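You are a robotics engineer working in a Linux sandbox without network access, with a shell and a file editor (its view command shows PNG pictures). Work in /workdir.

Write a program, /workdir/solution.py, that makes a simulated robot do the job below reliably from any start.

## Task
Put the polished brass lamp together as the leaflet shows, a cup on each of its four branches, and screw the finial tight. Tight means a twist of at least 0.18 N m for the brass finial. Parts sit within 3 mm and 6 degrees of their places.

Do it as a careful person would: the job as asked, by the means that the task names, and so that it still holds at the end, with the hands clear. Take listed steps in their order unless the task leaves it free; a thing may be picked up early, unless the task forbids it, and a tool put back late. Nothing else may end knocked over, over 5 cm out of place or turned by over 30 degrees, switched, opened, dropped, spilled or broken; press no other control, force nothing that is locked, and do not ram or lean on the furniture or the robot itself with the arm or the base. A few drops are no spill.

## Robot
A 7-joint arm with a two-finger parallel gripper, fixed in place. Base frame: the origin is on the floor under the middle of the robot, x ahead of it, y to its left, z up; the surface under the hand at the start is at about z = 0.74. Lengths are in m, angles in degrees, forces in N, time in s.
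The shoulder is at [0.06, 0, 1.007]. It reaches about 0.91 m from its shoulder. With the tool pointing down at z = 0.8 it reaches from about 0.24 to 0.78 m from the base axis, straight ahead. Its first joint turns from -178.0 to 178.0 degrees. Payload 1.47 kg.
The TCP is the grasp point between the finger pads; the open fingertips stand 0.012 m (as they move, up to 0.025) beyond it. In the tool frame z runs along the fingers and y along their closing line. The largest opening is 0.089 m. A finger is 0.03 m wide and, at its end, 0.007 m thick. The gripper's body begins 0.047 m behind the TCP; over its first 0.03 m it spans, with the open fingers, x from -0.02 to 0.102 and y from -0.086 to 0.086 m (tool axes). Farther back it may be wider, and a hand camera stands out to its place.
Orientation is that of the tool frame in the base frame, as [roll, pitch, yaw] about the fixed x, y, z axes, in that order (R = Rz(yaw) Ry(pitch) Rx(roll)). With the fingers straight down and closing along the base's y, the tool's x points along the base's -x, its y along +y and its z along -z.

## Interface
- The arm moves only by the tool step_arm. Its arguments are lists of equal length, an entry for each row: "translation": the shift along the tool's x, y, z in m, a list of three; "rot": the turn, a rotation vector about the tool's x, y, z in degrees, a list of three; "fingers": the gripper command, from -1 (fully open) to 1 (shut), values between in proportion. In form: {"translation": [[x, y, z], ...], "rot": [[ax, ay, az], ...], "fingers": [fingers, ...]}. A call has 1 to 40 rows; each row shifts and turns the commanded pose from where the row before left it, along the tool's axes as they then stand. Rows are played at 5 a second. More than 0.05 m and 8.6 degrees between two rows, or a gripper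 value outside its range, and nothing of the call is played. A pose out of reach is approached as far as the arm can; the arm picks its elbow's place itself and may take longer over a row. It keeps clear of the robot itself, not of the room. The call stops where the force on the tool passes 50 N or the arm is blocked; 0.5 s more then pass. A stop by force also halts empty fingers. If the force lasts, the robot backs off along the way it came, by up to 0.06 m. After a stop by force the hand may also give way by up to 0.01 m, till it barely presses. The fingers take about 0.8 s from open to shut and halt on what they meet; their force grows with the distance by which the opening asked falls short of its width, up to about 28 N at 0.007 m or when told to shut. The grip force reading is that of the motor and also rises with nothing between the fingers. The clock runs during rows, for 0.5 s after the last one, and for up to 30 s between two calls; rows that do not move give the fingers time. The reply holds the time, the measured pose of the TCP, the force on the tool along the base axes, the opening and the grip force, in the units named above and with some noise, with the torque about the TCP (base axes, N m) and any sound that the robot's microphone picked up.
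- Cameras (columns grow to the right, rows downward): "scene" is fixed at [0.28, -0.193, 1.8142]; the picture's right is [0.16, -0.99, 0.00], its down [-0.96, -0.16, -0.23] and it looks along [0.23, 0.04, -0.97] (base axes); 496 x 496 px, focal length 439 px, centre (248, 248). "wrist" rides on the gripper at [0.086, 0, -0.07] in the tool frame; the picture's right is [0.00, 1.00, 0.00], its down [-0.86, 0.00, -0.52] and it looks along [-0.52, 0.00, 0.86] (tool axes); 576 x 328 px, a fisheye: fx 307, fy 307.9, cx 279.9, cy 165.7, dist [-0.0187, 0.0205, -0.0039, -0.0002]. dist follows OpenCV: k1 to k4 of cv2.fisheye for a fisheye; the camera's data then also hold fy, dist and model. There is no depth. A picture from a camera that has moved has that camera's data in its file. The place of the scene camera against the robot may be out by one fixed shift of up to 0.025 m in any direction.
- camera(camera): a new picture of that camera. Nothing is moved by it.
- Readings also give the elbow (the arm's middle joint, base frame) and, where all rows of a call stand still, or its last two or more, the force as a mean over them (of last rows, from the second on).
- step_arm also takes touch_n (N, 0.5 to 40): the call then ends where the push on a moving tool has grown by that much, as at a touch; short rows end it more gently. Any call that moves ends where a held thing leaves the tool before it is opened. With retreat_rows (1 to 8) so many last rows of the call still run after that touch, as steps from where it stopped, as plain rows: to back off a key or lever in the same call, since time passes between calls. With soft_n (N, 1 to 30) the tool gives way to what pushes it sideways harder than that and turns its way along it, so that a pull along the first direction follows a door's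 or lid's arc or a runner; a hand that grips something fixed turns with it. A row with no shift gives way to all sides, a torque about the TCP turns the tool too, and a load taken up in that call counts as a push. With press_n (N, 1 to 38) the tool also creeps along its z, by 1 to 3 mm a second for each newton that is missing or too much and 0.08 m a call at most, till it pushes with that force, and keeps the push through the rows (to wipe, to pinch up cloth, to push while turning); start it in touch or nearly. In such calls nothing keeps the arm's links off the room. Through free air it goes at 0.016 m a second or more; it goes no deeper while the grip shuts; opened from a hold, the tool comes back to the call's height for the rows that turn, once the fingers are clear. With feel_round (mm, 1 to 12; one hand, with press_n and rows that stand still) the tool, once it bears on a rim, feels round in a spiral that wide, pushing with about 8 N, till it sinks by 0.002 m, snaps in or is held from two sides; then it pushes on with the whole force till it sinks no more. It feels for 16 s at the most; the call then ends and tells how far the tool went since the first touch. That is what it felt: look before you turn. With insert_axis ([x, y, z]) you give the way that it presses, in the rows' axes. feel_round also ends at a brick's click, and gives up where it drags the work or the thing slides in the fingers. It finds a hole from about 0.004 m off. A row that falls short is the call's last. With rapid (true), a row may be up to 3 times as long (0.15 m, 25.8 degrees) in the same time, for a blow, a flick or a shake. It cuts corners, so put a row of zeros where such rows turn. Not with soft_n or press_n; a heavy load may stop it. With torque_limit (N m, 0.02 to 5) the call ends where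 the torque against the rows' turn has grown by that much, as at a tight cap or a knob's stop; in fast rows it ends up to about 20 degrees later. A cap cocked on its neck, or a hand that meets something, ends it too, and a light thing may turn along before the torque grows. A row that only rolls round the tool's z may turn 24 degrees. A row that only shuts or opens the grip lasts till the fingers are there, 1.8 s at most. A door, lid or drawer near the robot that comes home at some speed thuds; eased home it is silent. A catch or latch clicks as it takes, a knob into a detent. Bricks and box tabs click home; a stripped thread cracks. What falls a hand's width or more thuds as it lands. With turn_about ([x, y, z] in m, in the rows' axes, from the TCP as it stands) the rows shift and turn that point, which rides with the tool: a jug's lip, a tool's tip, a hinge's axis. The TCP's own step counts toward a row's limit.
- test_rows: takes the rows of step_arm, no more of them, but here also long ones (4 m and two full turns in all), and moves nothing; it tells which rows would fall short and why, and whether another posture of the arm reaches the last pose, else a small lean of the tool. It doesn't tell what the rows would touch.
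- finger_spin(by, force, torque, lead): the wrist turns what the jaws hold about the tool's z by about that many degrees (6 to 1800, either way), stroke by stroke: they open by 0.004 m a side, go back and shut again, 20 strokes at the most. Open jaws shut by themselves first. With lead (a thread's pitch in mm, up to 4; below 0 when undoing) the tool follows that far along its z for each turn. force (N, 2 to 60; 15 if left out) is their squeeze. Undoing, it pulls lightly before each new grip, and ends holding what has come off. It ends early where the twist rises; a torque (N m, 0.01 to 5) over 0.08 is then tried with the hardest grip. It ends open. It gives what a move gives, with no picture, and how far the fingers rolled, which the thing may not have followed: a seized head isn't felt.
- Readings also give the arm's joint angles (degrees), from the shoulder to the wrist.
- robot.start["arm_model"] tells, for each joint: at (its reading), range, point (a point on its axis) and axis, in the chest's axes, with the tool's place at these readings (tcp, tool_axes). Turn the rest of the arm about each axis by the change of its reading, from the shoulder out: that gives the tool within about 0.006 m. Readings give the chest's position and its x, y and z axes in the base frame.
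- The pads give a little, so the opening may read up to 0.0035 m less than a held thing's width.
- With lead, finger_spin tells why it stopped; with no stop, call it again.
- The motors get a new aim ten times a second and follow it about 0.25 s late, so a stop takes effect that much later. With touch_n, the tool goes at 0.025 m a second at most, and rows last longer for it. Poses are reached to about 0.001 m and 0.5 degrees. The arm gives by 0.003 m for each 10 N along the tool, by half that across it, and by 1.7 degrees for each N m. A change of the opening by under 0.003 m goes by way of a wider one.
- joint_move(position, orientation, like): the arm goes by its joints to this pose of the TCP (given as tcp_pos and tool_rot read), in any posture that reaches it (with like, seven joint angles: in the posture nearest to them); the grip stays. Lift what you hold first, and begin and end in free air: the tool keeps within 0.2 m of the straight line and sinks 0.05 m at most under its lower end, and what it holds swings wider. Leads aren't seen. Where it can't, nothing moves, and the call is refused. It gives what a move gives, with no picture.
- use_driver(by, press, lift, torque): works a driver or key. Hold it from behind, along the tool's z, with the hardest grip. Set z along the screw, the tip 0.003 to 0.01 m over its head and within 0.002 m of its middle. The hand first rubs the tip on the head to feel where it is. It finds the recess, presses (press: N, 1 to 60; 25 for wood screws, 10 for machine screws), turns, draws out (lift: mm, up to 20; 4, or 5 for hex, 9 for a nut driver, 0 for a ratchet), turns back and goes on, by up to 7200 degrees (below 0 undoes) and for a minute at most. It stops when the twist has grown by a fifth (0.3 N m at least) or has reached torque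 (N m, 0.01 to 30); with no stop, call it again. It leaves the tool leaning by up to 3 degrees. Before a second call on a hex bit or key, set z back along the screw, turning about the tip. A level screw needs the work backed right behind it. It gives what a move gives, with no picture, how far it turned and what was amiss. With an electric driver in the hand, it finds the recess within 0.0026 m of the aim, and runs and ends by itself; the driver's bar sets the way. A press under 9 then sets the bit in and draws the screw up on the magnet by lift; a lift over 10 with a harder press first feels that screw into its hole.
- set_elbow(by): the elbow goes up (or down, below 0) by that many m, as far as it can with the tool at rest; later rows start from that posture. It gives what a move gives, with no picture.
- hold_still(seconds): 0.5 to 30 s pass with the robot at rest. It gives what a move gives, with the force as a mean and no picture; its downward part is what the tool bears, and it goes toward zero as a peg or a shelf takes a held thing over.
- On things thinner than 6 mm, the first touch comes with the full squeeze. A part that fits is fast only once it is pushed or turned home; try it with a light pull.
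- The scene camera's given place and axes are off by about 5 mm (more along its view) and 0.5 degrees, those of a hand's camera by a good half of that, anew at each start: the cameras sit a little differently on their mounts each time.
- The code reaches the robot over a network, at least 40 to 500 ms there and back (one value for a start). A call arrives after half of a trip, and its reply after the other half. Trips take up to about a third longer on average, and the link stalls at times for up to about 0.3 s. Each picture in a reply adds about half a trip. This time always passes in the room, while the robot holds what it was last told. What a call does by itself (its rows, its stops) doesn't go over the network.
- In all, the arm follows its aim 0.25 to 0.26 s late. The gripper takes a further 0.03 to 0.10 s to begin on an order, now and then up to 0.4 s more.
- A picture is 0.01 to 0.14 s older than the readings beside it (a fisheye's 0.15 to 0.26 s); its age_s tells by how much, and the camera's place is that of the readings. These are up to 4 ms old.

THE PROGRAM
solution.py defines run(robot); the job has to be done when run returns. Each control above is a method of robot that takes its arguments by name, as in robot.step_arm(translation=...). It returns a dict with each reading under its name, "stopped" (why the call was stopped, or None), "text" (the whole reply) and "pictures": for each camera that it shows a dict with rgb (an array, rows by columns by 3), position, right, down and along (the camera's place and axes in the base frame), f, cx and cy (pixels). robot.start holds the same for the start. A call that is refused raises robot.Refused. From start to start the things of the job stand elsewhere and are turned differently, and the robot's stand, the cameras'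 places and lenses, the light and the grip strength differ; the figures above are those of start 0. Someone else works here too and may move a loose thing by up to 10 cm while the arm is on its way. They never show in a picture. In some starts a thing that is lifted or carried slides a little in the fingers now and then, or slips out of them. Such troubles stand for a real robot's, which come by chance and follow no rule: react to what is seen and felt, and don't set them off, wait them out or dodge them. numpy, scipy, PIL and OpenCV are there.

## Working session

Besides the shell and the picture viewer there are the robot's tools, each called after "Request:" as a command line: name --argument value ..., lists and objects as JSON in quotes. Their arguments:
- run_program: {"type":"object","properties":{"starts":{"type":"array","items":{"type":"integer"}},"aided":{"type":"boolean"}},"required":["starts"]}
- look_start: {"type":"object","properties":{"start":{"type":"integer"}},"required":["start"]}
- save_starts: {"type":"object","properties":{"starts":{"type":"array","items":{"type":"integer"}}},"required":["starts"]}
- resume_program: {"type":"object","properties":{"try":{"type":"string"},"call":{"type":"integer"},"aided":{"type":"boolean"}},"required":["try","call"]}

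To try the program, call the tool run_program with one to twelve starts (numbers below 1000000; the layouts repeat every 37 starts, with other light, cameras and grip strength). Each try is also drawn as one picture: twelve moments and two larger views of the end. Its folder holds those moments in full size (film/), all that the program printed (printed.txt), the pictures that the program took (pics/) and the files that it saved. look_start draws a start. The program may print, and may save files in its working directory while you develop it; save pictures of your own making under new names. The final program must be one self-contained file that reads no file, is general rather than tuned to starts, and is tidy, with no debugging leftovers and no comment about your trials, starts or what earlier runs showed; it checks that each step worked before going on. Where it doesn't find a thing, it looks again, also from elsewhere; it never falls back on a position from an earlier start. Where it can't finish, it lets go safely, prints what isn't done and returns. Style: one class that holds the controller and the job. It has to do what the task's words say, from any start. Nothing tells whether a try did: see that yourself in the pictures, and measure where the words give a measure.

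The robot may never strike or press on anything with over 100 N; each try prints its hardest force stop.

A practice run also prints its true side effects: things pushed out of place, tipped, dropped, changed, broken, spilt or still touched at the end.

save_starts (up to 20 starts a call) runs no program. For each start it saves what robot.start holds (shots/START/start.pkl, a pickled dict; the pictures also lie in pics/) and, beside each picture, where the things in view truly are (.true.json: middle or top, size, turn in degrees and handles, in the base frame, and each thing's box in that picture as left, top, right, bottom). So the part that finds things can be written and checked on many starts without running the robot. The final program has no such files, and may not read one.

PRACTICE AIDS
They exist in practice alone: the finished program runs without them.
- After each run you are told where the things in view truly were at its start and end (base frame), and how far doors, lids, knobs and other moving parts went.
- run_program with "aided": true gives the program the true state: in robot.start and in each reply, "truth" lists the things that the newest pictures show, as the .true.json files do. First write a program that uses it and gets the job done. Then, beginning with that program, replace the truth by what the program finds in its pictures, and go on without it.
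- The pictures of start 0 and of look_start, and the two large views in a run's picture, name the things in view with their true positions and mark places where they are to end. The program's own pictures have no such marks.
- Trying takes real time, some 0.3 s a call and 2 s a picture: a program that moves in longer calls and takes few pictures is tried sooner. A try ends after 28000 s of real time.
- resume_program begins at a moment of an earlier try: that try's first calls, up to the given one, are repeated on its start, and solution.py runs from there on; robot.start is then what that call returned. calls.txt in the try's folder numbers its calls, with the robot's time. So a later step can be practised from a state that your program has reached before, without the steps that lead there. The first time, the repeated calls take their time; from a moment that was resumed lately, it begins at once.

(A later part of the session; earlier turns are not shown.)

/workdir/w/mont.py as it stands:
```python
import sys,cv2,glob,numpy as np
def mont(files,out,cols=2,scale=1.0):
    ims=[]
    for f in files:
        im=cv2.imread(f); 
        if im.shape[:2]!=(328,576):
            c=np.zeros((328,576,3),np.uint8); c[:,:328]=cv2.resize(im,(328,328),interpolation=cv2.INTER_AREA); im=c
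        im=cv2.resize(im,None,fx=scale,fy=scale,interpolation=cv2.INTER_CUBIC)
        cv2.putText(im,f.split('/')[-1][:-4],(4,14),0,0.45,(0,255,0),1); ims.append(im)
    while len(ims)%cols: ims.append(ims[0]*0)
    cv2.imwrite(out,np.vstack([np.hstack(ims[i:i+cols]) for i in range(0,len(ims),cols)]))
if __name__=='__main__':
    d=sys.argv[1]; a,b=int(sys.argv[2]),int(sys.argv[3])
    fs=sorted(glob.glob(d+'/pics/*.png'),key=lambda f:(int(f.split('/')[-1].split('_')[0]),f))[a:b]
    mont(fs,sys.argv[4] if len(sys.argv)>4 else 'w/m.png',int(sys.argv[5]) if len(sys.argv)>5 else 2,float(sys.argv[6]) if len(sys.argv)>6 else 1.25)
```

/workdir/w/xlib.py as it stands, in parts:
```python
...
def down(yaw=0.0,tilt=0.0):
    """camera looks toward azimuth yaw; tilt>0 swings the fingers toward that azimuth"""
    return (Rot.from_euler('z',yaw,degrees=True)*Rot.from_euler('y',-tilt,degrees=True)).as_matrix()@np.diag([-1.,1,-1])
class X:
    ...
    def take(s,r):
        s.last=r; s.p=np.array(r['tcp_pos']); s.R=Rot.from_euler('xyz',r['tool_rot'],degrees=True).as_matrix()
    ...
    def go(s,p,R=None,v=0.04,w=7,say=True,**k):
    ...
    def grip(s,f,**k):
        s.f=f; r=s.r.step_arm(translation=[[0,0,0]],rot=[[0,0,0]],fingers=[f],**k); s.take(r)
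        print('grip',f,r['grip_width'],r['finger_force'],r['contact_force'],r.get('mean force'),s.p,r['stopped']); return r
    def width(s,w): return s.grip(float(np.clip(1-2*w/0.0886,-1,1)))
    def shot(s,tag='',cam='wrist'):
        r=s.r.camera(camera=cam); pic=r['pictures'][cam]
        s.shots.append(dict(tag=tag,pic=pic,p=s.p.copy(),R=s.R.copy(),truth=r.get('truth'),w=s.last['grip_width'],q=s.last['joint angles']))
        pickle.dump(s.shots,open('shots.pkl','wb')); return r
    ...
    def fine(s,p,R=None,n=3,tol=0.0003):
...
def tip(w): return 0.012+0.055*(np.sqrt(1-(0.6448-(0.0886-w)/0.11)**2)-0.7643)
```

View /workdir/w/m0.png

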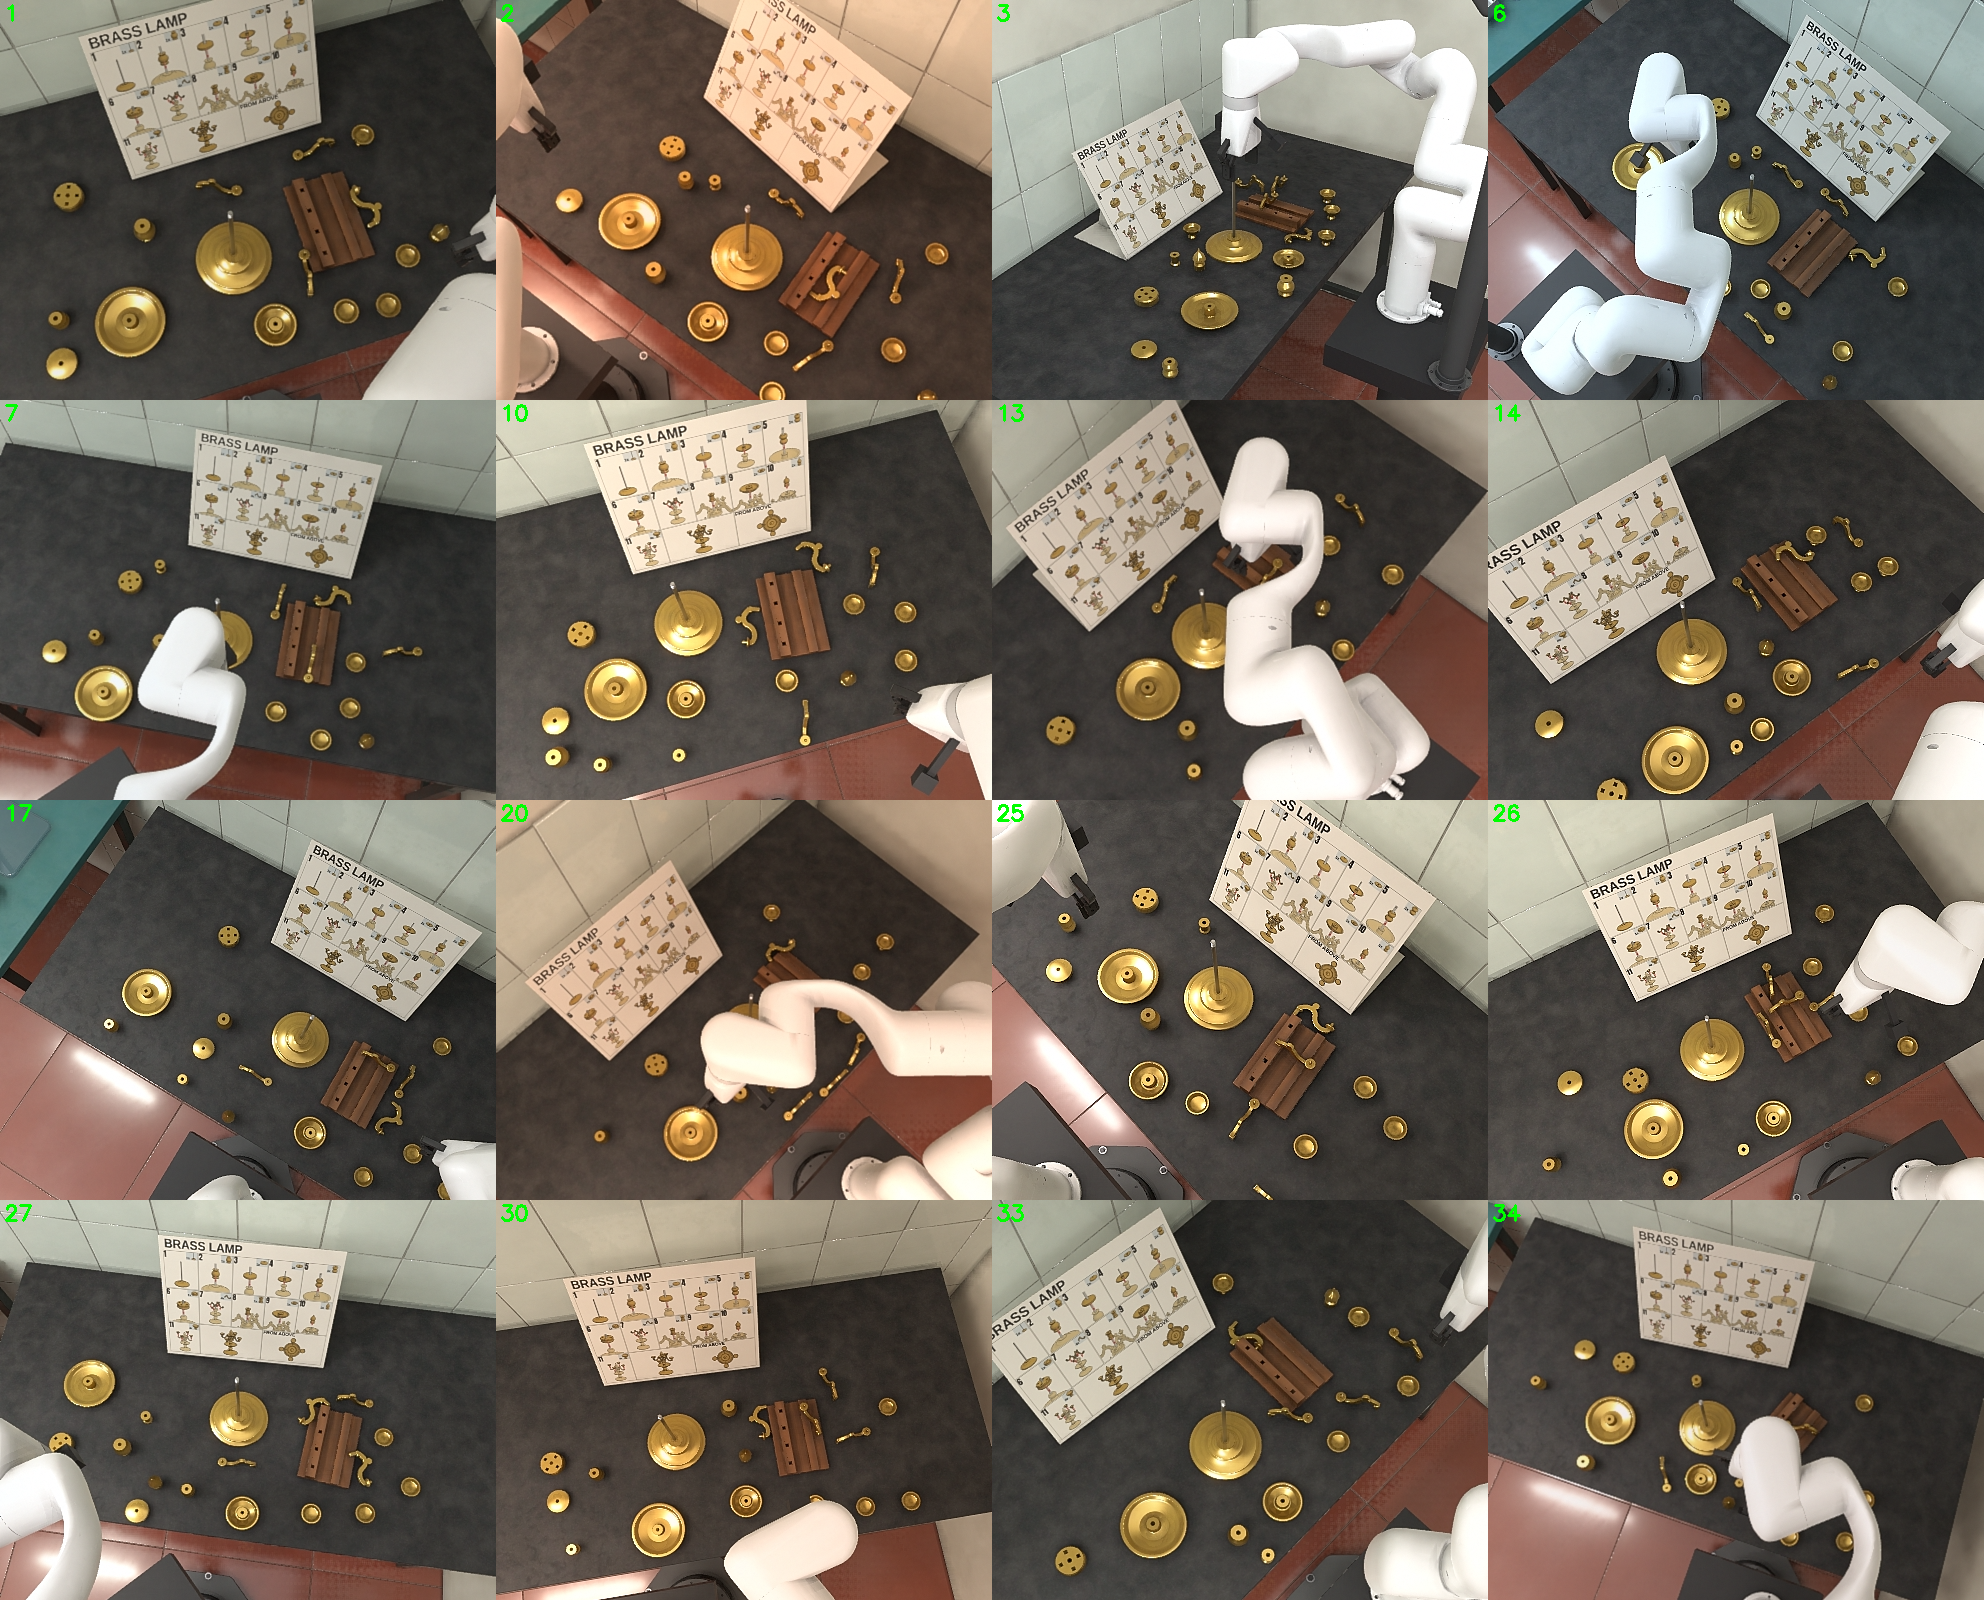

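```bash
cd /workdir; ls runs/010_start19; cat runs/010_start19/printed.txt | cut -c1-220 | head -70; python - <<E
import json,glob
t=json.load(open('shots/19/pics/000_scene.true.json'))['things']
for x in t: print(x['name'],x['centre'],x['yaw'],x['tilt'])
E
```

```text
calls.txt
film
film.png
pics
printed.txt
shots.pkl
solution.py
===== vase stem [0.375 0.11  0.763]
grip -0.399548532731377 0.0622 0.2 [0.0, 0.2, 0.2] [0.0, 0.05, 0.03] [0.3749 0.1112 1.08  ] None
   fine [-0.3  -0.9  -0.54] [-0.1  0.  -0. ]
   fine [ 0.7   0.1  -0.34] [-0.1  0.1  0.1]
grip 1 0.0422 24.1 [0.9, 0.6, 0.1] [0.16, 0.33, -0.04] [0.3753 0.1096 0.7752] None
hold [0.3761 0.1064 1.0793] [0.23, -0.14, -2.98] [0.01, 0.01, 0.03] 0.0405 23.7 []
   fine [-0.2 -0.9 -1.5] [-0.   0.  -0.1]
   fine [0.  0.5 1.3] [ 0.  -0.1 -0.1]
[([0.533, 0.005, 1.011], -157.0, 1)]
go 25.6 [0.5338 0.0046 1.009 ] err [ 0.2  0.6 -0.3] [-0.   0.2  0.3] F [-0.6, -0.8, -3.8] w 0.0405 [-24.9, -0.6, 25.4, 110.6, 0.3, 70.0, 90.3] {}
go 27.4 [0.534  0.0052 0.95  ] err [-0.2  0.4  0.6] [-0.   0.1  0.3] F [-0.5, -0.4, -2.8] w 0.0405 [-24.2, 2.0, 25.2, 117.6, -0.9, 60.6, 91.3] {}
hold [0.5337 0.0055 0.9508] [-0.09, 0.13, -3.16] [0.02, -0.03, 0.01] 0.0405 23.7 []
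[([0.534, 0.005, 0.938], -157.0, 1)]
grip 0.08577878103837466 0.0408 0.0 [-0.2, 0.8, 0.5] [0.09, -0.24, -1.03] [0.5344 0.0056 0.9518] None
hold [0.5343 0.0057 0.9515] [-0.07, 0.23, -0.01] [0.01, 0.03, 0.02] 0.0408 0.1 []
pivot 14 [ 0.0026  0.2419 -0.9703] {'t': 34.0, 'tcp_pos': [0.5344, 0.0031, 0.9505], 'tool_rot': [-179.9, 14.0, -90.2], 'contact_force': [0.6, 1.5, 0.3], 'wrist_torque': [0.03, 0.02, 0.03], 'grip_width': 0.0408, 'finger_f
pivot 28 [ 0.0078  0.4694 -0.8829] {'t': 36.0, 'tcp_pos': [0.5339, -0.0004, 0.9488], 'tool_rot': [-179.6, 28.0, -90.1], 'contact_force': [-0.9, 0.6, 0.3], 'wrist_torque': [-0.02, 0.01, 0.01], 'grip_width': 0.0408, 'finge
pivot 42 [ 0.0023  0.6678 -0.7443] {'t': 38.1, 'tcp_pos': [0.5351, -0.0023, 0.9475], 'tool_rot': [180.0, 41.9, -90.2], 'contact_force': [-0.4, -0.8, -0.6], 'wrist_torque': [0.0, -0.01, 0.01], 'grip_width': 0.0408, 'finge
go 40.9 [ 0.534  -0.0016  0.8106] err [ 1.1 -0.7 -0.5] [-0.1   0.17 -0.03] F [-1.7, -0.7, 2.3] w 0.0415 [-35.5, 25.7, 20.7, 118.3, 38.2, 57.0, 47.7] {}
[([0.535, 0.005, 0.797], -153.0, 0)]
grip -0.26410835214446937 0.0565 0.0 [0.8, -0.1, 0.4] [-0.21, -0.38, 0.02] [ 0.535  -0.0022  0.81  ] None
None
[([0.535, 0.005, 0.797], -153.0, 0)] [([0.534, 0.005, 0.862], -95.0, 0)]
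===== brass collar [0.336 0.335 0.748]
grip -0.6704288939051919 0.0744 0.1 [0.2, -0.6, 0.5] [0.23, -0.09, 0.05] [0.3359 0.3331 1.0793] None
   fine [-0.4   1.4  -5.88] [0.4 0.1 0.2]
   fine [ 0.7  -0.8   0.12] [ 0.1  0.  -0.2]
grip 1 0.0 19.4 [-0.1, 3.0, 6.3] [-0.77, 2.07, 4.96] [0.3371 0.3364 0.7645] None
hold [0.3383 0.3356 1.0782] [0.08, -0.07, 0.01] [0.01, 0.01, 0.01] 0.0 19.8 []
   fine [-0.9 -0.4  1.3] [-0.  -0.3 -0. ]
   fine [-0.4 -0.8  1. ] [-0.  -0.2  0.1]
[([0.371, 0.279, 0.748], 95.0, 0)]
go 71.0 [0.5327 0.0038 1.0008] err [0.7 1.4 8.2] [ 0.  -0.  -0.2] F [0.2, 0.5, 0.2] w 0.0 [-45.1, -1.4, 45.3, 111.2, 1.1, 69.3, 89.9] {'stopped': "stopped in row 5: the force on the tool changed by as much as was asked; 
{'t': 88.2, 'tcp_pos': [0.5305, 0.0057, 1.009], 'tool_rot': [-179.5, -0.1, -90.1], 'contact_force': [0.0, -1.8, 2.7], 'mean force': [-0.14, -1.24, 2.91], 'wrist_torque': [-0.05, -0.01, -0.03], 'grip_width': 0.0, 'finger_
go 89.6 [0.5305 0.0057 0.95  ] err [ 3.   0.1 59.1] [-0.6  -1.   -0.19] F [-0.2, 0.0, 2.5] w 0.0 [-44.0, -2.6, 44.2, 112.4, 1.2, 67.9, 90.1] {'stopped': 'stopped in row 4: the force on the tool passed its limit at 68 N (
hold [0.5335 0.0058 1.0091] [-1.5, -0.42, 4.26] [0.03, 0.05, 0.01] 0.0 19.6 []
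[([0.371, 0.279, 0.748], 95.0, 0)]
grip 1.0 0.0 19.9 [-1.9, 0.0, 4.1] [-1.31, -0.29, 4.09] [0.5335 0.0058 1.0091] None
hold [0.5335 0.0058 1.0091] [-1.48, -0.35, 4.05] [-0.01, 0.03, -0.01] 0.0 19.4 []
pivot 14 [ 0.0328  0.2283 -0.973 ] {'t': 95.8, 'tcp_pos': [0.5339, 0.0014, 1.0093], 'tool_rot': [-178.1, 13.2, -89.9], 'contact_force': [0.4, -0.9, 4.9], 'wrist_torque': [-0.02, 0.0, 0.01], 'grip_width': 0.0, 'finger_for
pivot 28 [ 0.0247  0.4571 -0.8891] {'t': 97.8, 'tcp_pos': [0.534, -0.0041, 1.0087], 'tool_rot': [-178.4, 27.2, -89.6], 'contact_force': [-1.2, -1.2, 4.9], 'wrist_torque': [-0.03, 0.03, 0.0], 'grip_width': 0.0, 'finger_fo
pivot 42 [ 0.0234  0.6575 -0.7531] {'t': 99.8, 'tcp_pos': [0.5339, -0.0097, 1.0064], 'tool_rot': [-178.0, 41.1, -89.0], 'contact_force': [-1.2, -5.3, 5.0], 'wrist_torque': [-0.03, 0.02, -0.02], 'grip_width': 0.0, 'finger
go 101.3 [ 0.5336 -0.0053  0.8444] err [  3.2 -12.3 155.3] [ 0.14 -1.05 -0.06] F [-3.3, -2.1, 3.4] w 0.0 [-51.0, 8.3, 32.7, 109.5, 36.2, 78.6, 59.0] {'stopped': 'stopped in row 4: the force on the tool passed its limit a
[([0.371, 0.279, 0.748], 95.0, 0)]
grip -0.5349887133182845 0.069 0.1 [0.5, -0.2, 0.2] [0.17, -0.11, 0.75] [ 0.5368 -0.0172  1.    ] None
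None
[([0.371, 0.279, 0.748], 95.0, 0)] [([0.534, 0.005, 0.862], -95.0, 0)]
===== large oil dish [0.482 0.281 0.753]
grip 0.006772009029345383 0.0449 0.0 [-0.5, 0.0, 0.5] [0.09, -0.02, -0.08] [0.4819 0.2829 1.0784] None
   fine [-0.1   0.2   0.71] [ 0.3 -0.  -0. ]
   fine [-0.9  -0.5   0.31] [0.2 0.1 0. ]
grip 1 0.0257 24.0 [-1.1, -0.2, -0.1] [-0.21, -0.44, 0.21] [0.4813 0.281  0.7753] None
hold [0.4833 0.2835 1.0787] [-0.09, -0.02, -5.35] [-0.02, 0.0, 0.0] 0.0239 24.4 []
   fine [-0.7 -1.2 -0.1] [ 0.2  0.  -0.1]
   fine [ 0.  -0.4  1.1] [ 0.2  0.  -0.1]
[([0.535, 0.005, 1.0], 112.0, 3)]
go 129.3 [0.5333 0.0034 1.0103] err [ 1.4  1.5 -1.8] [-0.2 -0.2  0.3] F [0.8, -0.1, -6.4] w 0.0239 [-35.7, -0.7, 36.0, 110.8, 0.7, 69.6, 89.9] {'stops so far': '3, the hardest at 68 N'}
go 131.4 [0.5347 0.0049 0.95  ] err [ 0.2  0.1 -1.2] [-0.3 -0.   0.2] F [-4.7, -1.6, -4.8] w 0.0239 [-34.7, 2.5, 35.7, 117.7, -1.5, 60.2, 91.7] {'stops so far': '3, the hardest at 68 N'}
hold [0.5349 0.005  0.9488] [-3.55, -1.05, -4.61] [0.01, 0.06, -0.01] 0.0239 24.3 []
[([0.535, 0.005, 0.924], 112.0, 2)]
grip 0.46049661399548525 0.0238 0.0 [-0.1, 0.3, -0.2] [0.01, 0.04, -0.83] [0.5348 0.0048 0.9486] None
hold [0.5347 0.0048 0.9485] [-0.07, -0.14, -0.33] [-0.02, -0.02, 0.03] 0.0238 0.0 []
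pivot 14 [ 0.0039  0.2453 -0.9694] {'t': 138.4, 'tcp_pos': [0.5372, 0.0021, 0.9485], 'tool_rot': [-179.8, 14.2, -90.1], 'contact_force': [-0.7, -0.7, -0.6], 'wrist_torque': [0.0, -0.01, 0.0], 'grip_width': 0.0238, 'finge
pivot 28 [ 0.0061  0.4679 -0.8838] {'t': 140.6, 'tcp_pos': [0.5364, -0.0018, 0.9474], 'tool_rot': [-179.7, 27.9, -90.1], 'contact_force': [-0.7, 0.4, 0.4], 'wrist_torque': [0.03, 0.03, -0.01], 'grip_width': 0.0238, 'fing
pivot 42 [ 0.0041  0.6717 -0.7408] {'t': 142.7, 'tcp_pos': [0.5365, -0.005, 0.9449], 'tool_rot': [-179.7, 42.2, -89.9], 'contact_force': [-0.4, 0.2, 0.0], 'wrist_torque': [-0.04, 0.01, 0.02], 'grip_width': 0.0238, 'finge
go 144.5 [ 0.5347 -0.006   0.871 ] err [2.7 0.7 3.5] [-0.2  -0.22  0.2 ] F [-1.6, -0.2, 8.3] w 0.0242 [-43.5, 19.6, 28.3, 116.6, 35.4, 63.7, 53.2] {'stops so far': '3, the hardest at 68 N'}
[([0.534, 0.005, 0.833], 117.0, 0)]
grip 0.14221218961625282 0.0377 0.0 [0.4, 0.3, 0.4] [-0.21, 0.02, 0.26] [ 0.5373 -0.0053  0.8744] None
None
[([0.534, 0.005, 0.833], 117.0, 0)] [([0.534, 0.005, 0.862], -95.0, 0)]
lamp foot [0.534, 0.005, 0.862] -95.0 0
vase stem [0.375, 0.11, 0.763] -76.0 0
brass collar [0.336, 0.335, 0.748] 135.0 0
large oil dish [0.482, 0.281, 0.753] -148.0 0
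beaded stem [0.39, 0.461, 0.759] 78.0 0
branch ring [0.657, 0.257, 0.75] -86.0 0
slim stem [0.504, 0.155, 0.755] -110.0 0
small oil dish [0.348, -0.005, 0.75] -122.0 0
lamp branch [0.667, -0.209, 0.763] -74.0 4
oil cup [0.457, -0.444, 0.754] -175.0 0
lamp branch [0.328, -0.236, 0.763] -22.0 4
oil cup [0.55, -0.421, 0.754] -153.0 0
lamp branch [0.672, -0.313, 0.763] 32.0 4
oil cup [0.354, -0.435, 0.754] -179.0 0
lamp branch [0.663, 0.056, 0.763] 62.0 4
oil cup [0.453, -0.325, 0.754] 145.0 0
```

```bash
cd /workdir; cat > w/p1.py <<'E'
def live(x,name,k=0):
    l=[t for t in x.last['truth'] if t['name']==name]
    return l[k] if len(l)>k else None
def say(x,tag,name):
    r=x.last; t=live(x,name); f=live(x,'lamp foot')
    print('  ',tag,r['t'],x.p,'F',r['contact_force'],'T',r['wrist_torque'],'w',r['grip_width'],r['finger_force'],'|',t and (t['centre'],t['tilt']),f and (f['centre'],f['tilt']),r['stopped'],r.get('heard'))
def run(robot):
    x=X(robot)
    r=robot.joint_move(position=[0.45,0,1.12],orientation=[180,0,0],like=[0,-10,0,105,0,85,0]); x.take(r); x.cp,x.cR=x.p.copy(),x.R.copy()
    things={t['name']:t for p in robot.start['pictures'] for t in robot.start['truth']}
    ax=np.array(things['lamp foot']['centre'][:2]); seat=0.774
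    #      name, height, grip dia, grip height, fingertip height
    for name,h,d,g,ft in [('vase stem',.046,.044,.022,.011),('brass collar',.016,.056,.005,.001),('large oil dish',.026,.025,.018,.009),('beaded stem',.038,.035,.028,.017),('branch ring',.020,.056,.011,.002),('slim stem',.030,.024,.015,.002),('small oil dish',.020,.022,.015,.008)]:
        print('=====',name)
        for attempt in range(3):
            c=np.array(things[name]['centre'][:2]); az=np.degrees(np.arctan2(c[1],c[0]-.06))
            R=down(180+az)
            x.go([*x.cp[:2],1.08],say=False); x.go([*c,1.08],R,say=False); x.width(d+0.02)
            x.go([*c,0.83],R,say=False); x.shot(name+' pre'); things[name]=live(x,name) or things[name]
            if np.linalg.norm(things[name]['centre'][:2]-c)>0.003: continue
            z=0.74+ft+tip(d)
            x.go([*c,z+0.004],R,say=False,touch_n=8); things[name]=live(x,name) or things[name]
            if np.linalg.norm(things[name]['centre'][:2]-c)>0.003: continue
            x.fine([*c,z],n=2); x.shot(name+' at'); break
        x.grip(1); say(x,'grip',name); zt=x.p[2]-0.74   # TCP above part bottom
        x.go([*c,1.0+zt+0.03],say=False); x.shot(name+' up'); say(x,'up',name)
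        R=down(90); x.go([*ax,1.0+zt+0.03],R,say=False); x.fine([*ax,0.985+zt+0.005],n=2); say(x,'over',name); x.shot(name+' over')
        r=x.go([*ax,0.985+zt-0.008],v=0.004,say=False,touch_n=3); say(x,'touch',name)
        if r['stopped']:
            r=robot.step_arm(translation=[[0,0,0]]*3,rot=[[0,0,0]]*3,fingers=[1]*3,press_n=4,feel_round=3); x.take(r); x.cp=x.p.copy(); say(x,'feel',name)
        zlow=max(0.95,seat+zt)
        x.go([*x.cp[:2],zlow],say=False,touch_n=6); say(x,'low',name)
        if zlow>seat+zt+0.001:
            w=x.last['grip_width']
            x.width(w-0.002); say(x,'light',name)
            G=x.cp+x.cR[:,2]*(zt-g); off=zt-g
            for a in (10,20,30,40):
                Rn=down(90,a); x.go(G-Rn[:,2]*off,Rn,w=4,say=False); say(x,'piv%d'%a,name)
            x.shot(name+' piv')
            x.grip(1)
            x.go(x.cp-[0,0,G[2]-(seat+g)-0.01],say=False,touch_n=8); say(x,'near',name)
            x.go(x.cp-[0,0,0.014],v=0.004,say=False,touch_n=4); say(x,'seat',name); x.shot(name+' seat')
            x.width(d+0.016); say(x,'open',name)
            x.go(x.cp-x.cR[:,2]*0.05,say=False); x.shot(name+' left')
        else:
            x.go(x.cp-[0,0,0.004],v=0.002,say=False,touch_n=4); say(x,'seat',name)
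            x.width(d+0.016); say(x,'open',name)
        x.go([*x.cp[:2],1.08],say=False); x.go(x.cp,down(180),say=False); say(x,'done',name)
        seat+=h
E
cat w/xlib.py w/p1.py > solution.py
```

```text
(no output)
```

Request:
run_program --starts '[19]' --aided true

```text
start 19: the program ran to its end; ended at 326 s after 236 calls; force stops 0; side effects: none; picture: runs/012_start19/film.png
truly, at the start (base frame, m): lamp foot middle [0.534, 0.005, 0.862], turned -95.0 degrees; vase stem middle [0.375, 0.11, 0.763], turned -76.0 degrees; brass collar middle [0.336, 0.335, 0.748], turned 135.0 degrees; large oil dish middle [0.482, 0.281, 0.753], turned -148.0 degrees; beaded stem middle [0.39, 0.461, 0.759], turned 78.0 degrees; branch ring middle [0.657, 0.257, 0.75], turned -86.0 degrees; slim stem middle [0.504, 0.155, 0.755], turned -110.0 degrees; small oil dish middle [0.348, -0.005, 0.75], turned -122.0 degrees; lamp branch middle [0.667, -0.209, 0.763], turned -74.0 degrees; oil cup middle [0.457, -0.444, 0.754], turned -175.0 degrees; lamp branch middle [0.328, -0.236, 0.763], turned -22.0 degrees; oil cup middle [0.55, -0.421, 0.754], turned -153.0 degrees; lamp branch middle [0.672, -0.313, 0.763], turned 32.0 degrees; oil cup middle [0.354, -0.435, 0.754], turned -179.0 degrees; lamp branch middle [0.663, 0.056, 0.763], turned 62.0 degrees; oil cup middle [0.453, -0.325, 0.754], turned 145.0 degrees
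truly, at the end (base frame, m): lamp foot middle [0.535, 0.005, 0.862], turned -95.0 degrees; large oil dish middle [0.535, 0.004, 0.849], turned 97.0 degrees; branch ring middle [0.534, 0.005, 0.91], turned 163.0 degrees; small oil dish middle [0.534, 0.006, 0.96], turned 157.0 degrees; lamp branch middle [0.667, -0.209, 0.763], turned -74.0 degrees; oil cup middle [0.457, -0.444, 0.754], turned -175.0 degrees; lamp branch middle [0.328, -0.236, 0.763], turned -22.0 degrees; oil cup middle [0.55, -0.421, 0.754], turned -153.0 degrees; lamp branch middle [0.672, -0.313, 0.763], turned 32.0 degrees; oil cup middle [0.354, -0.435, 0.754], turned -179.0 degrees; lamp branch middle [0.663, 0.056, 0.763], turned 62.0 degrees; oil cup middle [0.453, -0.325, 0.754], turned 145.0 degrees; brass finial middle [0.292, -0.306, 0.77], turned 139.0 degrees; branch stand middle [0.54, -0.2, 0.756], turned -90.0 degrees; leaflet middle [0.84, 0.053, 0.873], turned -86.0 degrees
5, 0.005, 0.862], 0) stopped in row 3: the force on the tool changed by as much as was asked; the commanded pose now lies on the row's line, as far along as the tool got None
grip 0.09706546275395034 0.0395 0.0 [0.0, 0.7, -0.3] [0.11, 0.02, -0.13] [ 0.5338 -0.0029  0.949 ] None
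   open 287.4 [ 0.5338 -0.0029  0.949 ] F [0.0, 0.7, -0.3] T [-0.02, 0.02, -0.01] w 0.0395 0.0 | ([0.534, 0.006, 0.935], 0) ([0.535, 0.005, 0.862], 0) None None
   done 293.5 [ 0.5333 -0.0342  1.0804] F [0.1, 0.6, 0.2] T [0.02, -0.01, 0.01] w 0.0395 0.1 | ([0.534, 0.006, 0.935], 0) ([0.535, 0.005, 0.862], 0) None None
===== small oil dish
grip 0.05191873589164797 0.0417 0.1 [-0.1, -0.1, 0.0] [-0.17, 0.24, 0.13] [ 0.3471 -0.0022  1.0794] None
   fine [-0.5  -0.8  -0.98] [ 0.1   0.2  -0.09]
   fine [-0.2   0.1  -0.68] [ 0.    0.2  -0.19]
grip 1 0.0251 23.8 [0.7, 0.9, 3.6] [-0.49, 0.35, 4.57] [ 0.3473 -0.0045  0.772 ] None
   grip 306.7 [ 0.3473 -0.0045  0.772 ] F [0.7, 0.9, 3.6] T [0.02, -0.02, -0.02] w 0.0251 23.8 | ([0.348, -0.004, 0.75], 0) ([0.535, 0.005, 0.862], 0) None None
   up 309.3 [ 0.3457 -0.005   1.061 ] F [0.3, 0.7, -2.5] T [0.03, 0.01, -0.03] w 0.0245 23.3 | ([0.346, -0.005, 1.038], 0) ([0.535, 0.005, 0.862], 0) None None
   fine [ 0.3 -3.2 -0.1] [ 0.1  0.1 -0. ]
   fine [0.  1.  0.2] [ 0.1  0.1 -0. ]
   over 315.8 [0.5334 0.0054 1.0227] F [-0.1, -0.8, -1.5] T [0.0, 0.03, 0.02] w 0.0245 24.3 | ([0.533, 0.004, 1.0], 0) ([0.535, 0.005, 0.862], 0) None None
   touch 317.4 [0.534  0.0068 1.0087] F [2.0, -1.2, -1.8] T [-0.06, -0.04, 0.05] w 0.0245 23.9 | ([0.534, 0.006, 0.986], 0) ([0.535, 0.005, 0.862], 0) None None
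   low 319.1 [0.5339 0.0064 0.9824] F [1.8, -2.5, 0.2] T [-0.01, -0.07, -0.02] w 0.0245 23.7 | ([0.534, 0.006, 0.96], 0) ([0.535, 0.005, 0.862], 0) None None
   seat 320.4 [0.5339 0.0064 0.9824] F [1.4, -1.1, -2.1] T [0.02, -0.03, -0.03] w 0.0245 24.1 | ([0.534, 0.006, 0.96], 0) ([0.535, 0.005, 0.862], 0) stopped in row 3: the force on the tool changed by as much as was asked; the commanded pose now lies on the row's line, as far along as the tool got None
grip 0.14221218961625282 0.0382 0.2 [-0.1, -0.4, 2.2] [0.03, -0.51, 0.28] [0.5342 0.0068 0.9835] None
   open 321.4 [0.5342 0.0068 0.9835] F [-0.1, -0.4, 2.2] T [0.0, 0.0, 0.01] w 0.0382 0.2 | ([0.534, 0.006, 0.96], 0) ([0.535, 0.005, 0.862], 0) None None
   done 326.1 [0.5337 0.0068 1.0807] F [-0.3, 0.0, -0.5] T [0.01, -0.03, 0.01] w 0.0382 0.1 | ([0.534, 0.006, 0.96], 0) ([0.535, 0.005, 0.862], 0) None None
```

```bash
cd /workdir; grep -v "^grip\|fine" runs/012_start19/printed.txt | sed 's/stopped in row \([0-9]*\): the force on the tool changed.*got/TOUCH\1/' | cut -c1-190 | head -90; python w/mont.py runs/012_start19 2 44 w/m0.png 4 0.8
```

```text
===== vase stem
   grip 16.1 [0.3751 0.1101 0.7742] F [-0.5, 0.6, 0.2] T [0.03, -0.01, 0.02] w 0.0436 23.5 | ([0.375, 0.11, 0.763], 0) ([0.534, 0.005, 0.862], 0) None None
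   up 18.5 [0.3749 0.1082 1.064 ] F [-0.6, 0.1, -3.1] T [0.03, 0.02, 0.0] w 0.0436 23.6 | ([0.375, 0.108, 1.053], 0) ([0.534, 0.005, 0.862], 0) None None
   over 25.2 [0.5346 0.0051 1.0245] F [-0.3, -0.3, -3.9] T [-0.01, 0.01, -0.03] w 0.0436 24.3 | ([0.534, 0.005, 1.013], 0) ([0.534, 0.005, 0.862], 0) None None
   touch 26.9 [0.5345 0.0046 1.0118] F [-0.8, 0.3, -3.3] T [0.0, 0.02, 0.03] w 0.0436 23.8 | ([0.534, 0.005, 1.0], 0) ([0.534, 0.005, 0.862], 0) None None
   low 30.0 [0.5349 0.0047 0.9515] F [-3.4, 1.8, -2.0] T [0.01, 0.01, 0.01] w 0.0436 23.4 | ([0.535, 0.005, 0.94], 0) ([0.534, 0.005, 0.862], 0) None None
   light 30.8 [0.5349 0.0046 0.9514] F [-3.2, 2.8, -2.3] T [0.0, -0.02, 0.01] w 0.0436 5.6 | ([0.535, 0.005, 0.94], 0) ([0.534, 0.005, 0.862], 0) None None
   piv10 32.0 [0.5347 0.0026 0.951 ] F [0.3, 0.4, -1.9] T [-0.01, 0.0, 0.02] w 0.0436 5.6 | ([0.535, 0.005, 0.939], 1) ([0.534, 0.005, 0.862], 0) None None
   piv20 33.3 [0.5344 0.0003 0.9499] F [-0.7, 0.1, -2.8] T [0.02, -0.02, -0.01] w 0.0436 4.7 | ([0.535, 0.006, 0.938], 2) ([0.534, 0.005, 0.862], 0) None None
   piv30 34.5 [ 0.5345 -0.0015  0.9492] F [-1.6, 0.1, -2.3] T [0.01, -0.03, -0.02] w 0.0429 3.9 | ([0.535, 0.005, 0.936], 1) ([0.534, 0.005, 0.862], 0) None None
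   piv40 35.7 [ 0.5356 -0.0037  0.9492] F [-0.5, 0.3, -1.7] T [0.12, 0.01, -0.03] w 0.0413 0.1 | ([0.534, 0.005, 0.797], 0) ([0.534, 0.005, 0.862], 0) stopped in row 3: the held thing left t
   near 38.3 [ 0.5349 -0.003   0.9484] F [-1.0, -0.3, 0.0] T [-0.04, 0.07, 0.02] w 0.0077 23.9 | ([0.535, 0.005, 0.797], 0) ([0.535, 0.005, 0.862], 0) TOUCH1 None
   seat 39.4 [ 0.5349 -0.003   0.9484] F [-1.1, -0.7, 0.2] T [0.01, 0.0, 0.02] w 0.0077 23.8 | ([0.535, 0.005, 0.797], 0) ([0.535, 0.005, 0.862], 0) TOUCH2 None
   open 41.0 [ 0.5361 -0.0035  0.9481] F [-0.3, 0.0, 0.1] T [0.03, -0.01, 0.01] w 0.0602 0.1 | ([0.535, 0.005, 0.797], 0) ([0.535, 0.005, 0.862], 0) None None
   done 46.9 [ 0.535  -0.0321  1.0804] F [0.6, 0.1, 0.5] T [0.01, 0.0, 0.0] w 0.0602 0.0 | ([0.535, 0.005, 0.797], 0) ([0.535, 0.005, 0.862], 0) None None
===== brass collar
   grip 61.7 [0.336  0.3356 0.7624] F [0.0, 0.1, 0.6] T [0.04, 0.05, -0.01] w 0.0556 23.7 | ([0.336, 0.335, 0.748], 0) ([0.535, 0.005, 0.862], 0) None None
   up 64.1 [0.3343 0.3315 1.0525] F [0.0, -0.4, -2.6] T [-0.02, 0.01, 0.0] w 0.0556 23.6 | ([0.334, 0.331, 1.038], 0) ([0.535, 0.005, 0.862], 0) None None
   over 71.8 [0.5344 0.0047 1.0124] F [-0.5, 0.2, -2.3] T [0.03, 0.0, 0.0] w 0.0556 24.1 | ([0.534, 0.005, 0.998], 0) ([0.535, 0.005, 0.862], 0) None None
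   touch 73.5 [0.5346 0.0045 1.0001] F [0.0, -0.5, -2.6] T [0.0, -0.06, 0.02] w 0.0556 23.7 | ([0.535, 0.005, 0.986], 0) ([0.535, 0.005, 0.862], 0) None None
   low 76.1 [0.5344 0.0047 0.9511] F [0.5, -0.2, -2.4] T [-0.02, 0.03, -0.01] w 0.0556 23.6 | ([0.534, 0.006, 0.937], 0) ([0.535, 0.005, 0.862], 0) None None
   light 77.5 [0.5343 0.0046 0.9512] F [0.2, 0.1, -3.1] T [0.01, 0.02, -0.01] w 0.0556 5.4 | ([0.534, 0.005, 0.937], 0) ([0.535, 0.005, 0.862], 0) None None
   piv10 78.7 [0.5346 0.0026 0.9513] F [0.7, -0.7, -3.3] T [0.01, 0.03, -0.02] w 0.0556 5.3 | ([0.535, 0.005, 0.937], 7) ([0.535, 0.005, 0.862], 0) None None
   piv20 79.9 [ 0.5349 -0.0002  0.9494] F [-0.3, 0.9, -2.2] T [0.01, 0.02, 0.03] w 0.0556 5.0 | ([0.535, 0.005, 0.935], 6) ([0.535, 0.005, 0.862], 0) None None
   piv30 81.2 [ 0.5348 -0.0042  0.948 ] F [0.6, -0.1, -3.2] T [0.0, 0.02, -0.04] w 0.0552 3.6 | ([0.535, 0.005, 0.933], 5) ([0.535, 0.005, 0.862], 0) None None
   piv40 82.7 [ 0.5351 -0.0063  0.9494] F [0.7, 0.0, 0.2] T [0.02, -0.01, 0.01] w 0.0531 0.0 | ([0.535, 0.004, 0.828], 0) ([0.535, 0.005, 0.862], 0) stopped in row 3: the held thing left the
   near 85.5 [ 0.5348 -0.0061  0.9484] F [-0.7, -0.1, 0.0] T [-0.01, -0.01, 0.02] w 0.0077 23.8 | ([0.535, 0.004, 0.828], 0) ([0.535, 0.005, 0.862], 0) TOUCH1 None
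   seat 86.6 [ 0.5348 -0.0061  0.9483] F [0.4, 0.0, -0.2] T [-0.02, -0.03, 0.0] w 0.0077 23.8 | ([0.535, 0.004, 0.828], 0) ([0.535, 0.005, 0.862], 0) TOUCH2 None
   open 88.2 [ 0.5348 -0.0061  0.9483] F [0.2, -0.8, 0.7] T [0.0, 0.01, -0.01] w 0.0723 0.0 | ([0.535, 0.004, 0.828], 0) ([0.535, 0.005, 0.862], 0) None None
   done 94.2 [ 0.5344 -0.0383  1.0808] F [-0.4, -0.9, 0.2] T [-0.02, -0.06, -0.04] w 0.0723 0.0 | ([0.535, 0.004, 0.828], 0) ([0.535, 0.005, 0.862], 0) None None
===== large oil dish
   grip 109.2 [0.4822 0.2813 0.7738] F [1.5, -0.4, 0.4] T [-0.11, -0.04, 0.01] w 0.0264 24.1 | ([0.482, 0.281, 0.753], 0) ([0.535, 0.005, 0.862], 0) None None
   up 111.6 [0.482  0.2837 1.0647] F [-0.4, 0.6, -4.8] T [0.03, -0.02, -0.03] w 0.0264 24.0 | ([0.482, 0.284, 1.044], 0) ([0.535, 0.005, 0.862], 0) None None
   over 118.0 [0.5342 0.005  1.0238] F [-0.3, 0.0, -5.0] T [-0.04, 0.02, 0.01] w 0.0264 24.0 | ([0.534, 0.006, 1.003], 0) ([0.535, 0.005, 0.862], 0) None None
   touch 119.7 [0.5336 0.0054 1.0155] F [1.8, -1.5, -4.9] T [-0.05, -0.07, 0.03] w 0.0264 23.9 | ([0.534, 0.006, 0.995], 0) ([0.535, 0.005, 0.862], 0) TOUCH3 None
   feel 128.5 [0.5351 0.0044 0.9509] F [3.1, -1.6, -5.5] T [0.0, -0.1, 0.01] w 0.0264 24.0 | ([0.535, 0.005, 0.93], 2) ([0.535, 0.005, 0.862], 0) None None
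   low 129.3 [0.5352 0.0044 0.95  ] F [1.0, -0.6, -5.3] T [-0.05, -0.01, 0.01] w 0.0264 24.0 | ([0.535, 0.005, 0.929], 2) ([0.535, 0.005, 0.862], 0) None None
   light 130.5 [0.5355 0.0047 0.9521] F [0.1, 0.9, -0.3] T [0.01, 0.0, -0.02] w 0.0239 0.1 | ([0.535, 0.005, 0.849], 0) ([0.535, 0.005, 0.862], 0) stopped in row 1: the held thing left the t
   piv10 131.8 [0.5346 0.0022 0.9523] F [0.4, 0.6, -0.2] T [0.0, 0.01, 0.01] w 0.0239 0.0 | ([0.535, 0.005, 0.849], 0) ([0.535, 0.005, 0.862], 0) None None
   piv20 133.0 [ 0.5345 -0.0003  0.9513] F [-1.1, -0.2, 0.0] T [0.0, 0.0, 0.02] w 0.0239 0.0 | ([0.535, 0.005, 0.849], 0) ([0.535, 0.005, 0.862], 0) None None
   piv30 134.2 [ 0.5345 -0.0034  0.9499] F [0.2, -0.7, -0.2] T [0.04, 0.0, 0.02] w 0.0239 0.0 | ([0.535, 0.005, 0.849], 0) ([0.535, 0.005, 0.862], 0) None None
   piv40 135.5 [ 0.5346 -0.0052  0.9486] F [0.3, 1.0, 0.9] T [-0.07, -0.06, 0.01] w 0.0239 0.0 | ([0.535, 0.005, 0.849], 0) ([0.535, 0.005, 0.862], 0) None None
   near 138.1 [ 0.5348 -0.0048  0.9484] F [-0.1, 0.2, -0.7] T [0.03, -0.03, 0.04] w 0.0074 23.9 | ([0.535, 0.005, 0.849], 0) ([0.535, 0.005, 0.862], 0) TOUCH1 None
   seat 139.2 [ 0.5348 -0.0048  0.9484] F [0.7, 0.2, 0.1] T [0.02, -0.02, -0.02] w 0.0074 23.9 | ([0.535, 0.005, 0.849], 0) ([0.535, 0.005, 0.862], 0) TOUCH3 None
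   open 140.7 [ 0.5343 -0.004   0.9485] F [-1.0, 0.2, 0.2] T [0.03, 0.0, 0.01] w 0.0416 0.0 | ([0.535, 0.005, 0.849], 0) ([0.535, 0.005, 0.862], 0) None None
   done 146.7 [ 0.5343 -0.0364  1.0793] F [0.2, 0.1, -0.6] T [0.0, -0.01, -0.01] w 0.0416 0.1 | ([0.535, 0.005, 0.849], 0) ([0.535, 0.005, 0.862], 0) None None
===== beaded stem
   grip 160.8 [0.39   0.4608 0.781 ] F [0.1, 0.8, -0.5] T [0.0, 0.01, 0.01] w 0.0319 24.1 | ([0.39, 0.461, 0.759], 0) ([0.535, 0.005, 0.862], 0) None None
   up 163.2 [0.3906 0.4626 1.0691] F [0.8, -0.1, -1.5] T [-0.02, -0.04, 0.01] w 0.0319 23.9 | ([0.391, 0.463, 1.047], 0) ([0.535, 0.005, 0.862], 0) None None
   over 171.1 [0.5336 0.0047 1.0309] F [-0.3, -0.3, -2.6] T [0.0, 0.0, 0.0] w 0.0319 23.6 | ([0.534, 0.005, 1.009], 0) ([0.535, 0.005, 0.862], 0) None None
   touch 172.8 [0.5343 0.006  1.0175] F [0.7, -0.5, -1.7] T [-0.02, -0.03, -0.03] w 0.0319 24.2 | ([0.534, 0.006, 0.995], 0) ([0.535, 0.005, 0.862], 0) None None
   low 176.1 [0.5341 0.0055 0.9493] F [3.6, -0.9, -1.9] T [0.01, -0.04, 0.03] w 0.0319 23.7 | ([0.534, 0.006, 0.927], 0) ([0.535, 0.005, 0.862], 0) None None
   light 177.4 [0.5341 0.0055 0.9496] F [0.0, 0.9, -1.7] T [0.06, -0.02, 0.01] w 0.0319 5.4 | ([0.534, 0.006, 0.927], 0) ([0.535, 0.005, 0.862], 0) None None
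   piv10 178.7 [0.5342 0.0036 0.9501] F [4.7, 0.6, -2.8] T [-0.03, -0.03, 0.0] w 0.0319 5.2 | ([0.534, 0.006, 0.928], 2) ([0.535, 0.005, 0.862], 0) None None
   piv20 179.9 [0.534  0.0014 0.9495] F [2.2, 0.8, -2.1] T [0.0, -0.04, 0.0] w 0.0319 6.2 | ([0.534, 0.006, 0.928], 2) ([0.535, 0.005, 0.862], 0) None None
   piv30 181.2 [ 0.534  -0.0006  0.9482] F [3.4, 1.4, -0.9] T [0.03, 0.02, -0.04] w 0.0319 4.7 | ([0.534, 0.005, 0.928], 2) ([0.535, 0.005, 0.862], 0) None None
   piv40 182.4 [ 0.534  -0.0027  0.9465] F [2.9, 1.3, -1.3] T [0.01, 0.01, -0.01] w 0.0319 5.4 | ([0.534, 0.005, 0.928], 1) ([0.535, 0.005, 0.862], 0) None None
   near 185.8 [ 0.534  -0.0027  0.911 ] F [3.6, 0.9, -0.4] T [-0.01, -0.02, -0.01] w 0.0319 23.2 | ([0.534, 0.005, 0.893], 1) ([0.535, 0.005, 0.862], 0) None None
   seat 187.3 [ 0.5341 -0.0025  0.8996] F [0.9, 0.2, 0.7] T [-0.01, 0.05, -0.04] w 0.0319 23.2 | ([0.534, 0.005, 0.881], 1) ([0.535, 0.005, 0.862], 0) TOUCH4 None
   open 188.6 [ 0.5334 -0.0035  0.8997] F [0.0, 0.3, 0.1] T [0.01, -0.01, -0.01] w 0.0507 0.1 | ([0.534, 0.005, 0.881], 0) ([0.535, 0.005, 0.862], 0) None None
   done 194.8 [ 0.5337 -0.0359  1.0804] F [-0.1, 0.5, -0.6] T [0.01, 0.01, -0.01] w 0.0507 0.0 | ([0.534, 0.005, 0.881], 0) ([0.535, 0.005, 0.862], 0) None None
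===== branch ring
   grip 209.8 [0.657  0.2564 0.7634] F [-0.1, -1.0, 0.5] T [0.12, 0.03, -0.01] w 0.0566 23.5 | ([0.657, 0.257, 0.75], 0) ([0.535, 0.005, 0.862], 0) None None
   up 212.2 [0.6573 0.2601 1.0538] F [0.0, -0.2, -2.7] T [-0.01, -0.04, 0.01] w 0.0566 24.2 | ([0.657, 0.26, 1.04], 0) ([0.535, 0.005, 0.862], 0) None None
   over 219.2 [0.5343 0.0036 1.0118] F [-0.5, -0.2, -3.3] T [0.02, -0.03, -0.01] w 0.0566 23.6 | ([0.534, 0.003, 0.998], 0) ([0.535, 0.005, 0.862], 0) None None
   touch 220.6 [0.5336 0.0047 0.9994] F [-0.4, -1.0, -3.8] T [0.03, 0.01, -0.01] w 0.0566 23.8 | ([0.534, 0.005, 0.986], 0) ([0.535, 0.005, 0.862], 0) None None
   low 222.0 [0.5335 0.0048 0.994 ] F [0.0, -1.0, -1.2] T [0.01, 0.0, 0.01] w 0.0566 24.7 | ([0.533, 0.005, 0.981], 0) ([0.535, 0.005, 0.862], 0) TOUCH1 None
   light 223.3 [0.5337 0.0048 0.9942] F [0.3, 0.0, -1.8] T [0.02, 0.02, 0.02] w 0.0566 3.0 | ([0.534, 0.005, 0.981], 0) ([0.535, 0.005, 0.862], 0) None None
   piv10 224.6 [0.5336 0.0019 0.9954] F [2.3, -1.8, -0.9] T [-0.05, -0.06, -0.02] w 0.0562 2.6 | ([0.534, 0.005, 0.981], 2) ([0.535, 0.005, 0.862], 0) None None
   piv20 225.9 [0.534  0.0001 0.9948] F [3.5, -0.5, 1.1] T [-0.05, -0.05, -0.01] w 0.0562 3.1 | ([0.534, 0.005, 0.981], 1) ([0.535, 0.005, 0.862], 0) None None
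   piv30 227.1 [ 0.5338 -0.002   0.9927] F [3.3, -1.3, -1.6] T [-0.03, -0.04, -0.02] w 0.0562 2.6 | ([0.534, 0.005, 0.981], 0) ([0.535, 0.005, 0.862], 0) None None
   piv40 228.3 [ 0.5338 -0.0022  0.9924] F [2.5, 0.8, -0.4] T [0.05, -0.02, -0.02] w 0.0562 3.3 | ([0.534, 0.005, 0.981], 0) ([0.535, 0.005, 0.862], 0) stopped in row 3: the held thing left 
   near 230.7 [ 0.5337 -0.0027  0.9925] F [0.3, 0.2, -2.4] T [0.01, -0.01, -0.03] w 0.0562 23.1 | ([0.534, 0.005, 0.981], 1) ([0.535, 0.005, 0.862], 0) TOUCH1 None
   seat 231.8 [ 0.5337 -0.0027  0.9925] F [0.5, -0.5, -4.0] T [0.02, 0.01, 0.0] w 0.0562 23.5 | ([0.534, 0.005, 0.981], 1) ([0.535, 0.005, 0.862], 0) TOUCH2 None
   open 233.1 [ 0.5337 -0.0027  0.9927] F [-0.3, -0.2, 0.2] T [0.02, -0.01, 0.01] w 0.0727 0.0 | ([0.534, 0.005, 0.91], 0) ([0.535, 0.005, 0.862], 0) None None
   done 238.8 [ 0.5334 -0.0318  1.0796] F [-0.9, -0.2, 0.9] T [-0.03, -0.02, 0.01] w 0.0727 0.0 | ([0.534, 0.005, 0.91], 0) ([0.535, 0.005, 0.862], 0) None None
===== slim stem
   grip 251.8 [0.5036 0.1551 0.7673] F [0.5, -0.8, 0.8] T [-0.02, -0.03, 0.0] w 0.0235 23.5 | ([0.503, 0.155, 0.755], 0) ([0.535, 0.005, 0.862], 0) None None
   up 254.1 [0.5029 0.1546 1.0568] F [0.9, -0.4, -1.4] T [0.02, 0.04, 0.0] w 0.0234 23.5 | ([0.503, 0.154, 1.044], 0) ([0.535, 0.005, 0.862], 0) None None
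   over 260.9 [0.5347 0.0054 1.0164] F [-0.2, -0.2, -1.0] T [0.02, 0.0, 0.0] w 0.0234 23.9 | ([0.535, 0.005, 1.003], 0) ([0.535, 0.005, 0.862], 0) None None
   touch 263.1 [0.534  0.0043 1.0039] F [0.3, 0.3, -0.5] T [0.03, -0.01, 0.0] w 0.0234 23.7 | ([0.534, 0.004, 0.991], 0) ([0.535, 0.005, 0.862], 0) TOUCH4 None
   feel 275.7 [0.5341 0.0046 0.9523] F [2.1, 2.1, 0.7] T [0.0, -0.01, -0.02] w 0.0234 23.3 | ([0.534, 0.004, 0.939], 0) ([0.535, 0.005, 0.862], 0) None None
   low 276.5 [0.5341 0.0042 0.9501] F [2.0, 1.5, 0.5] T [-0.02, -0.01, -0.04] w 0.0234 23.8 | ([0.534, 0.004, 0.937], 0) ([0.535, 0.005, 0.862], 0) None None
   light 277.4 [0.534  0.004  0.9499] F [2.2, 1.7, 1.1] T [0.0, -0.02, 0.03] w 0.0234 3.5 | ([0.534, 0.004, 0.937], 0) ([0.535, 0.005, 0.862], 0) None None
   piv10 278.7 [0.5341 0.0022 0.9491] F [2.0, 2.1, 0.5] T [0.01, 0.01, -0.02] w 0.0234 3.0 | ([0.534, 0.004, 0.936], 0) ([0.535, 0.005, 0.862], 0) None None
   piv20 280.0 [0.5339 0.0003 0.9487] F [0.6, 0.6, -0.8] T [0.02, 0.0, 0.02] w 0.0229 2.7 | ([0.534, 0.005, 0.935], 2) ([0.535, 0.005, 0.862], 0) None None
   piv30 281.4 [ 0.5341 -0.0027  0.9495] F [0.3, 0.4, 0.3] T [0.01, 0.0, 0.06] w 0.0216 0.6 | ([0.534, 0.005, 0.935], 0) ([0.535, 0.005, 0.862], 0) stopped in row 3: the held thing left the 
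   piv40 282.6 [ 0.5344 -0.0041  0.9488] F [-1.4, -1.9, 4.7] T [-0.01, 0.05, 0.04] w 0.022 1.3 | ([0.534, 0.006, 0.935], 0) ([0.535, 0.005, 0.862], 0) None None
   near 284.8 [ 0.5344 -0.004   0.9536] F [3.0, -3.5, -2.7] T [-0.05, 0.0, -0.01] w 0.022 23.0 | ([0.534, 0.006, 0.939], 0) ([0.535, 0.005, 0.862], 0) None None
   seat 286.1 [ 0.5344 -0.004   0.9491] F [1.1, -0.8, 1.1] T [0.01, 0.01, -0.03] w 0.022 22.5 | ([0.534, 0.006, 0.935], 0) ([0.535, 0.005, 0.862], 0) TOUCH3 None
```

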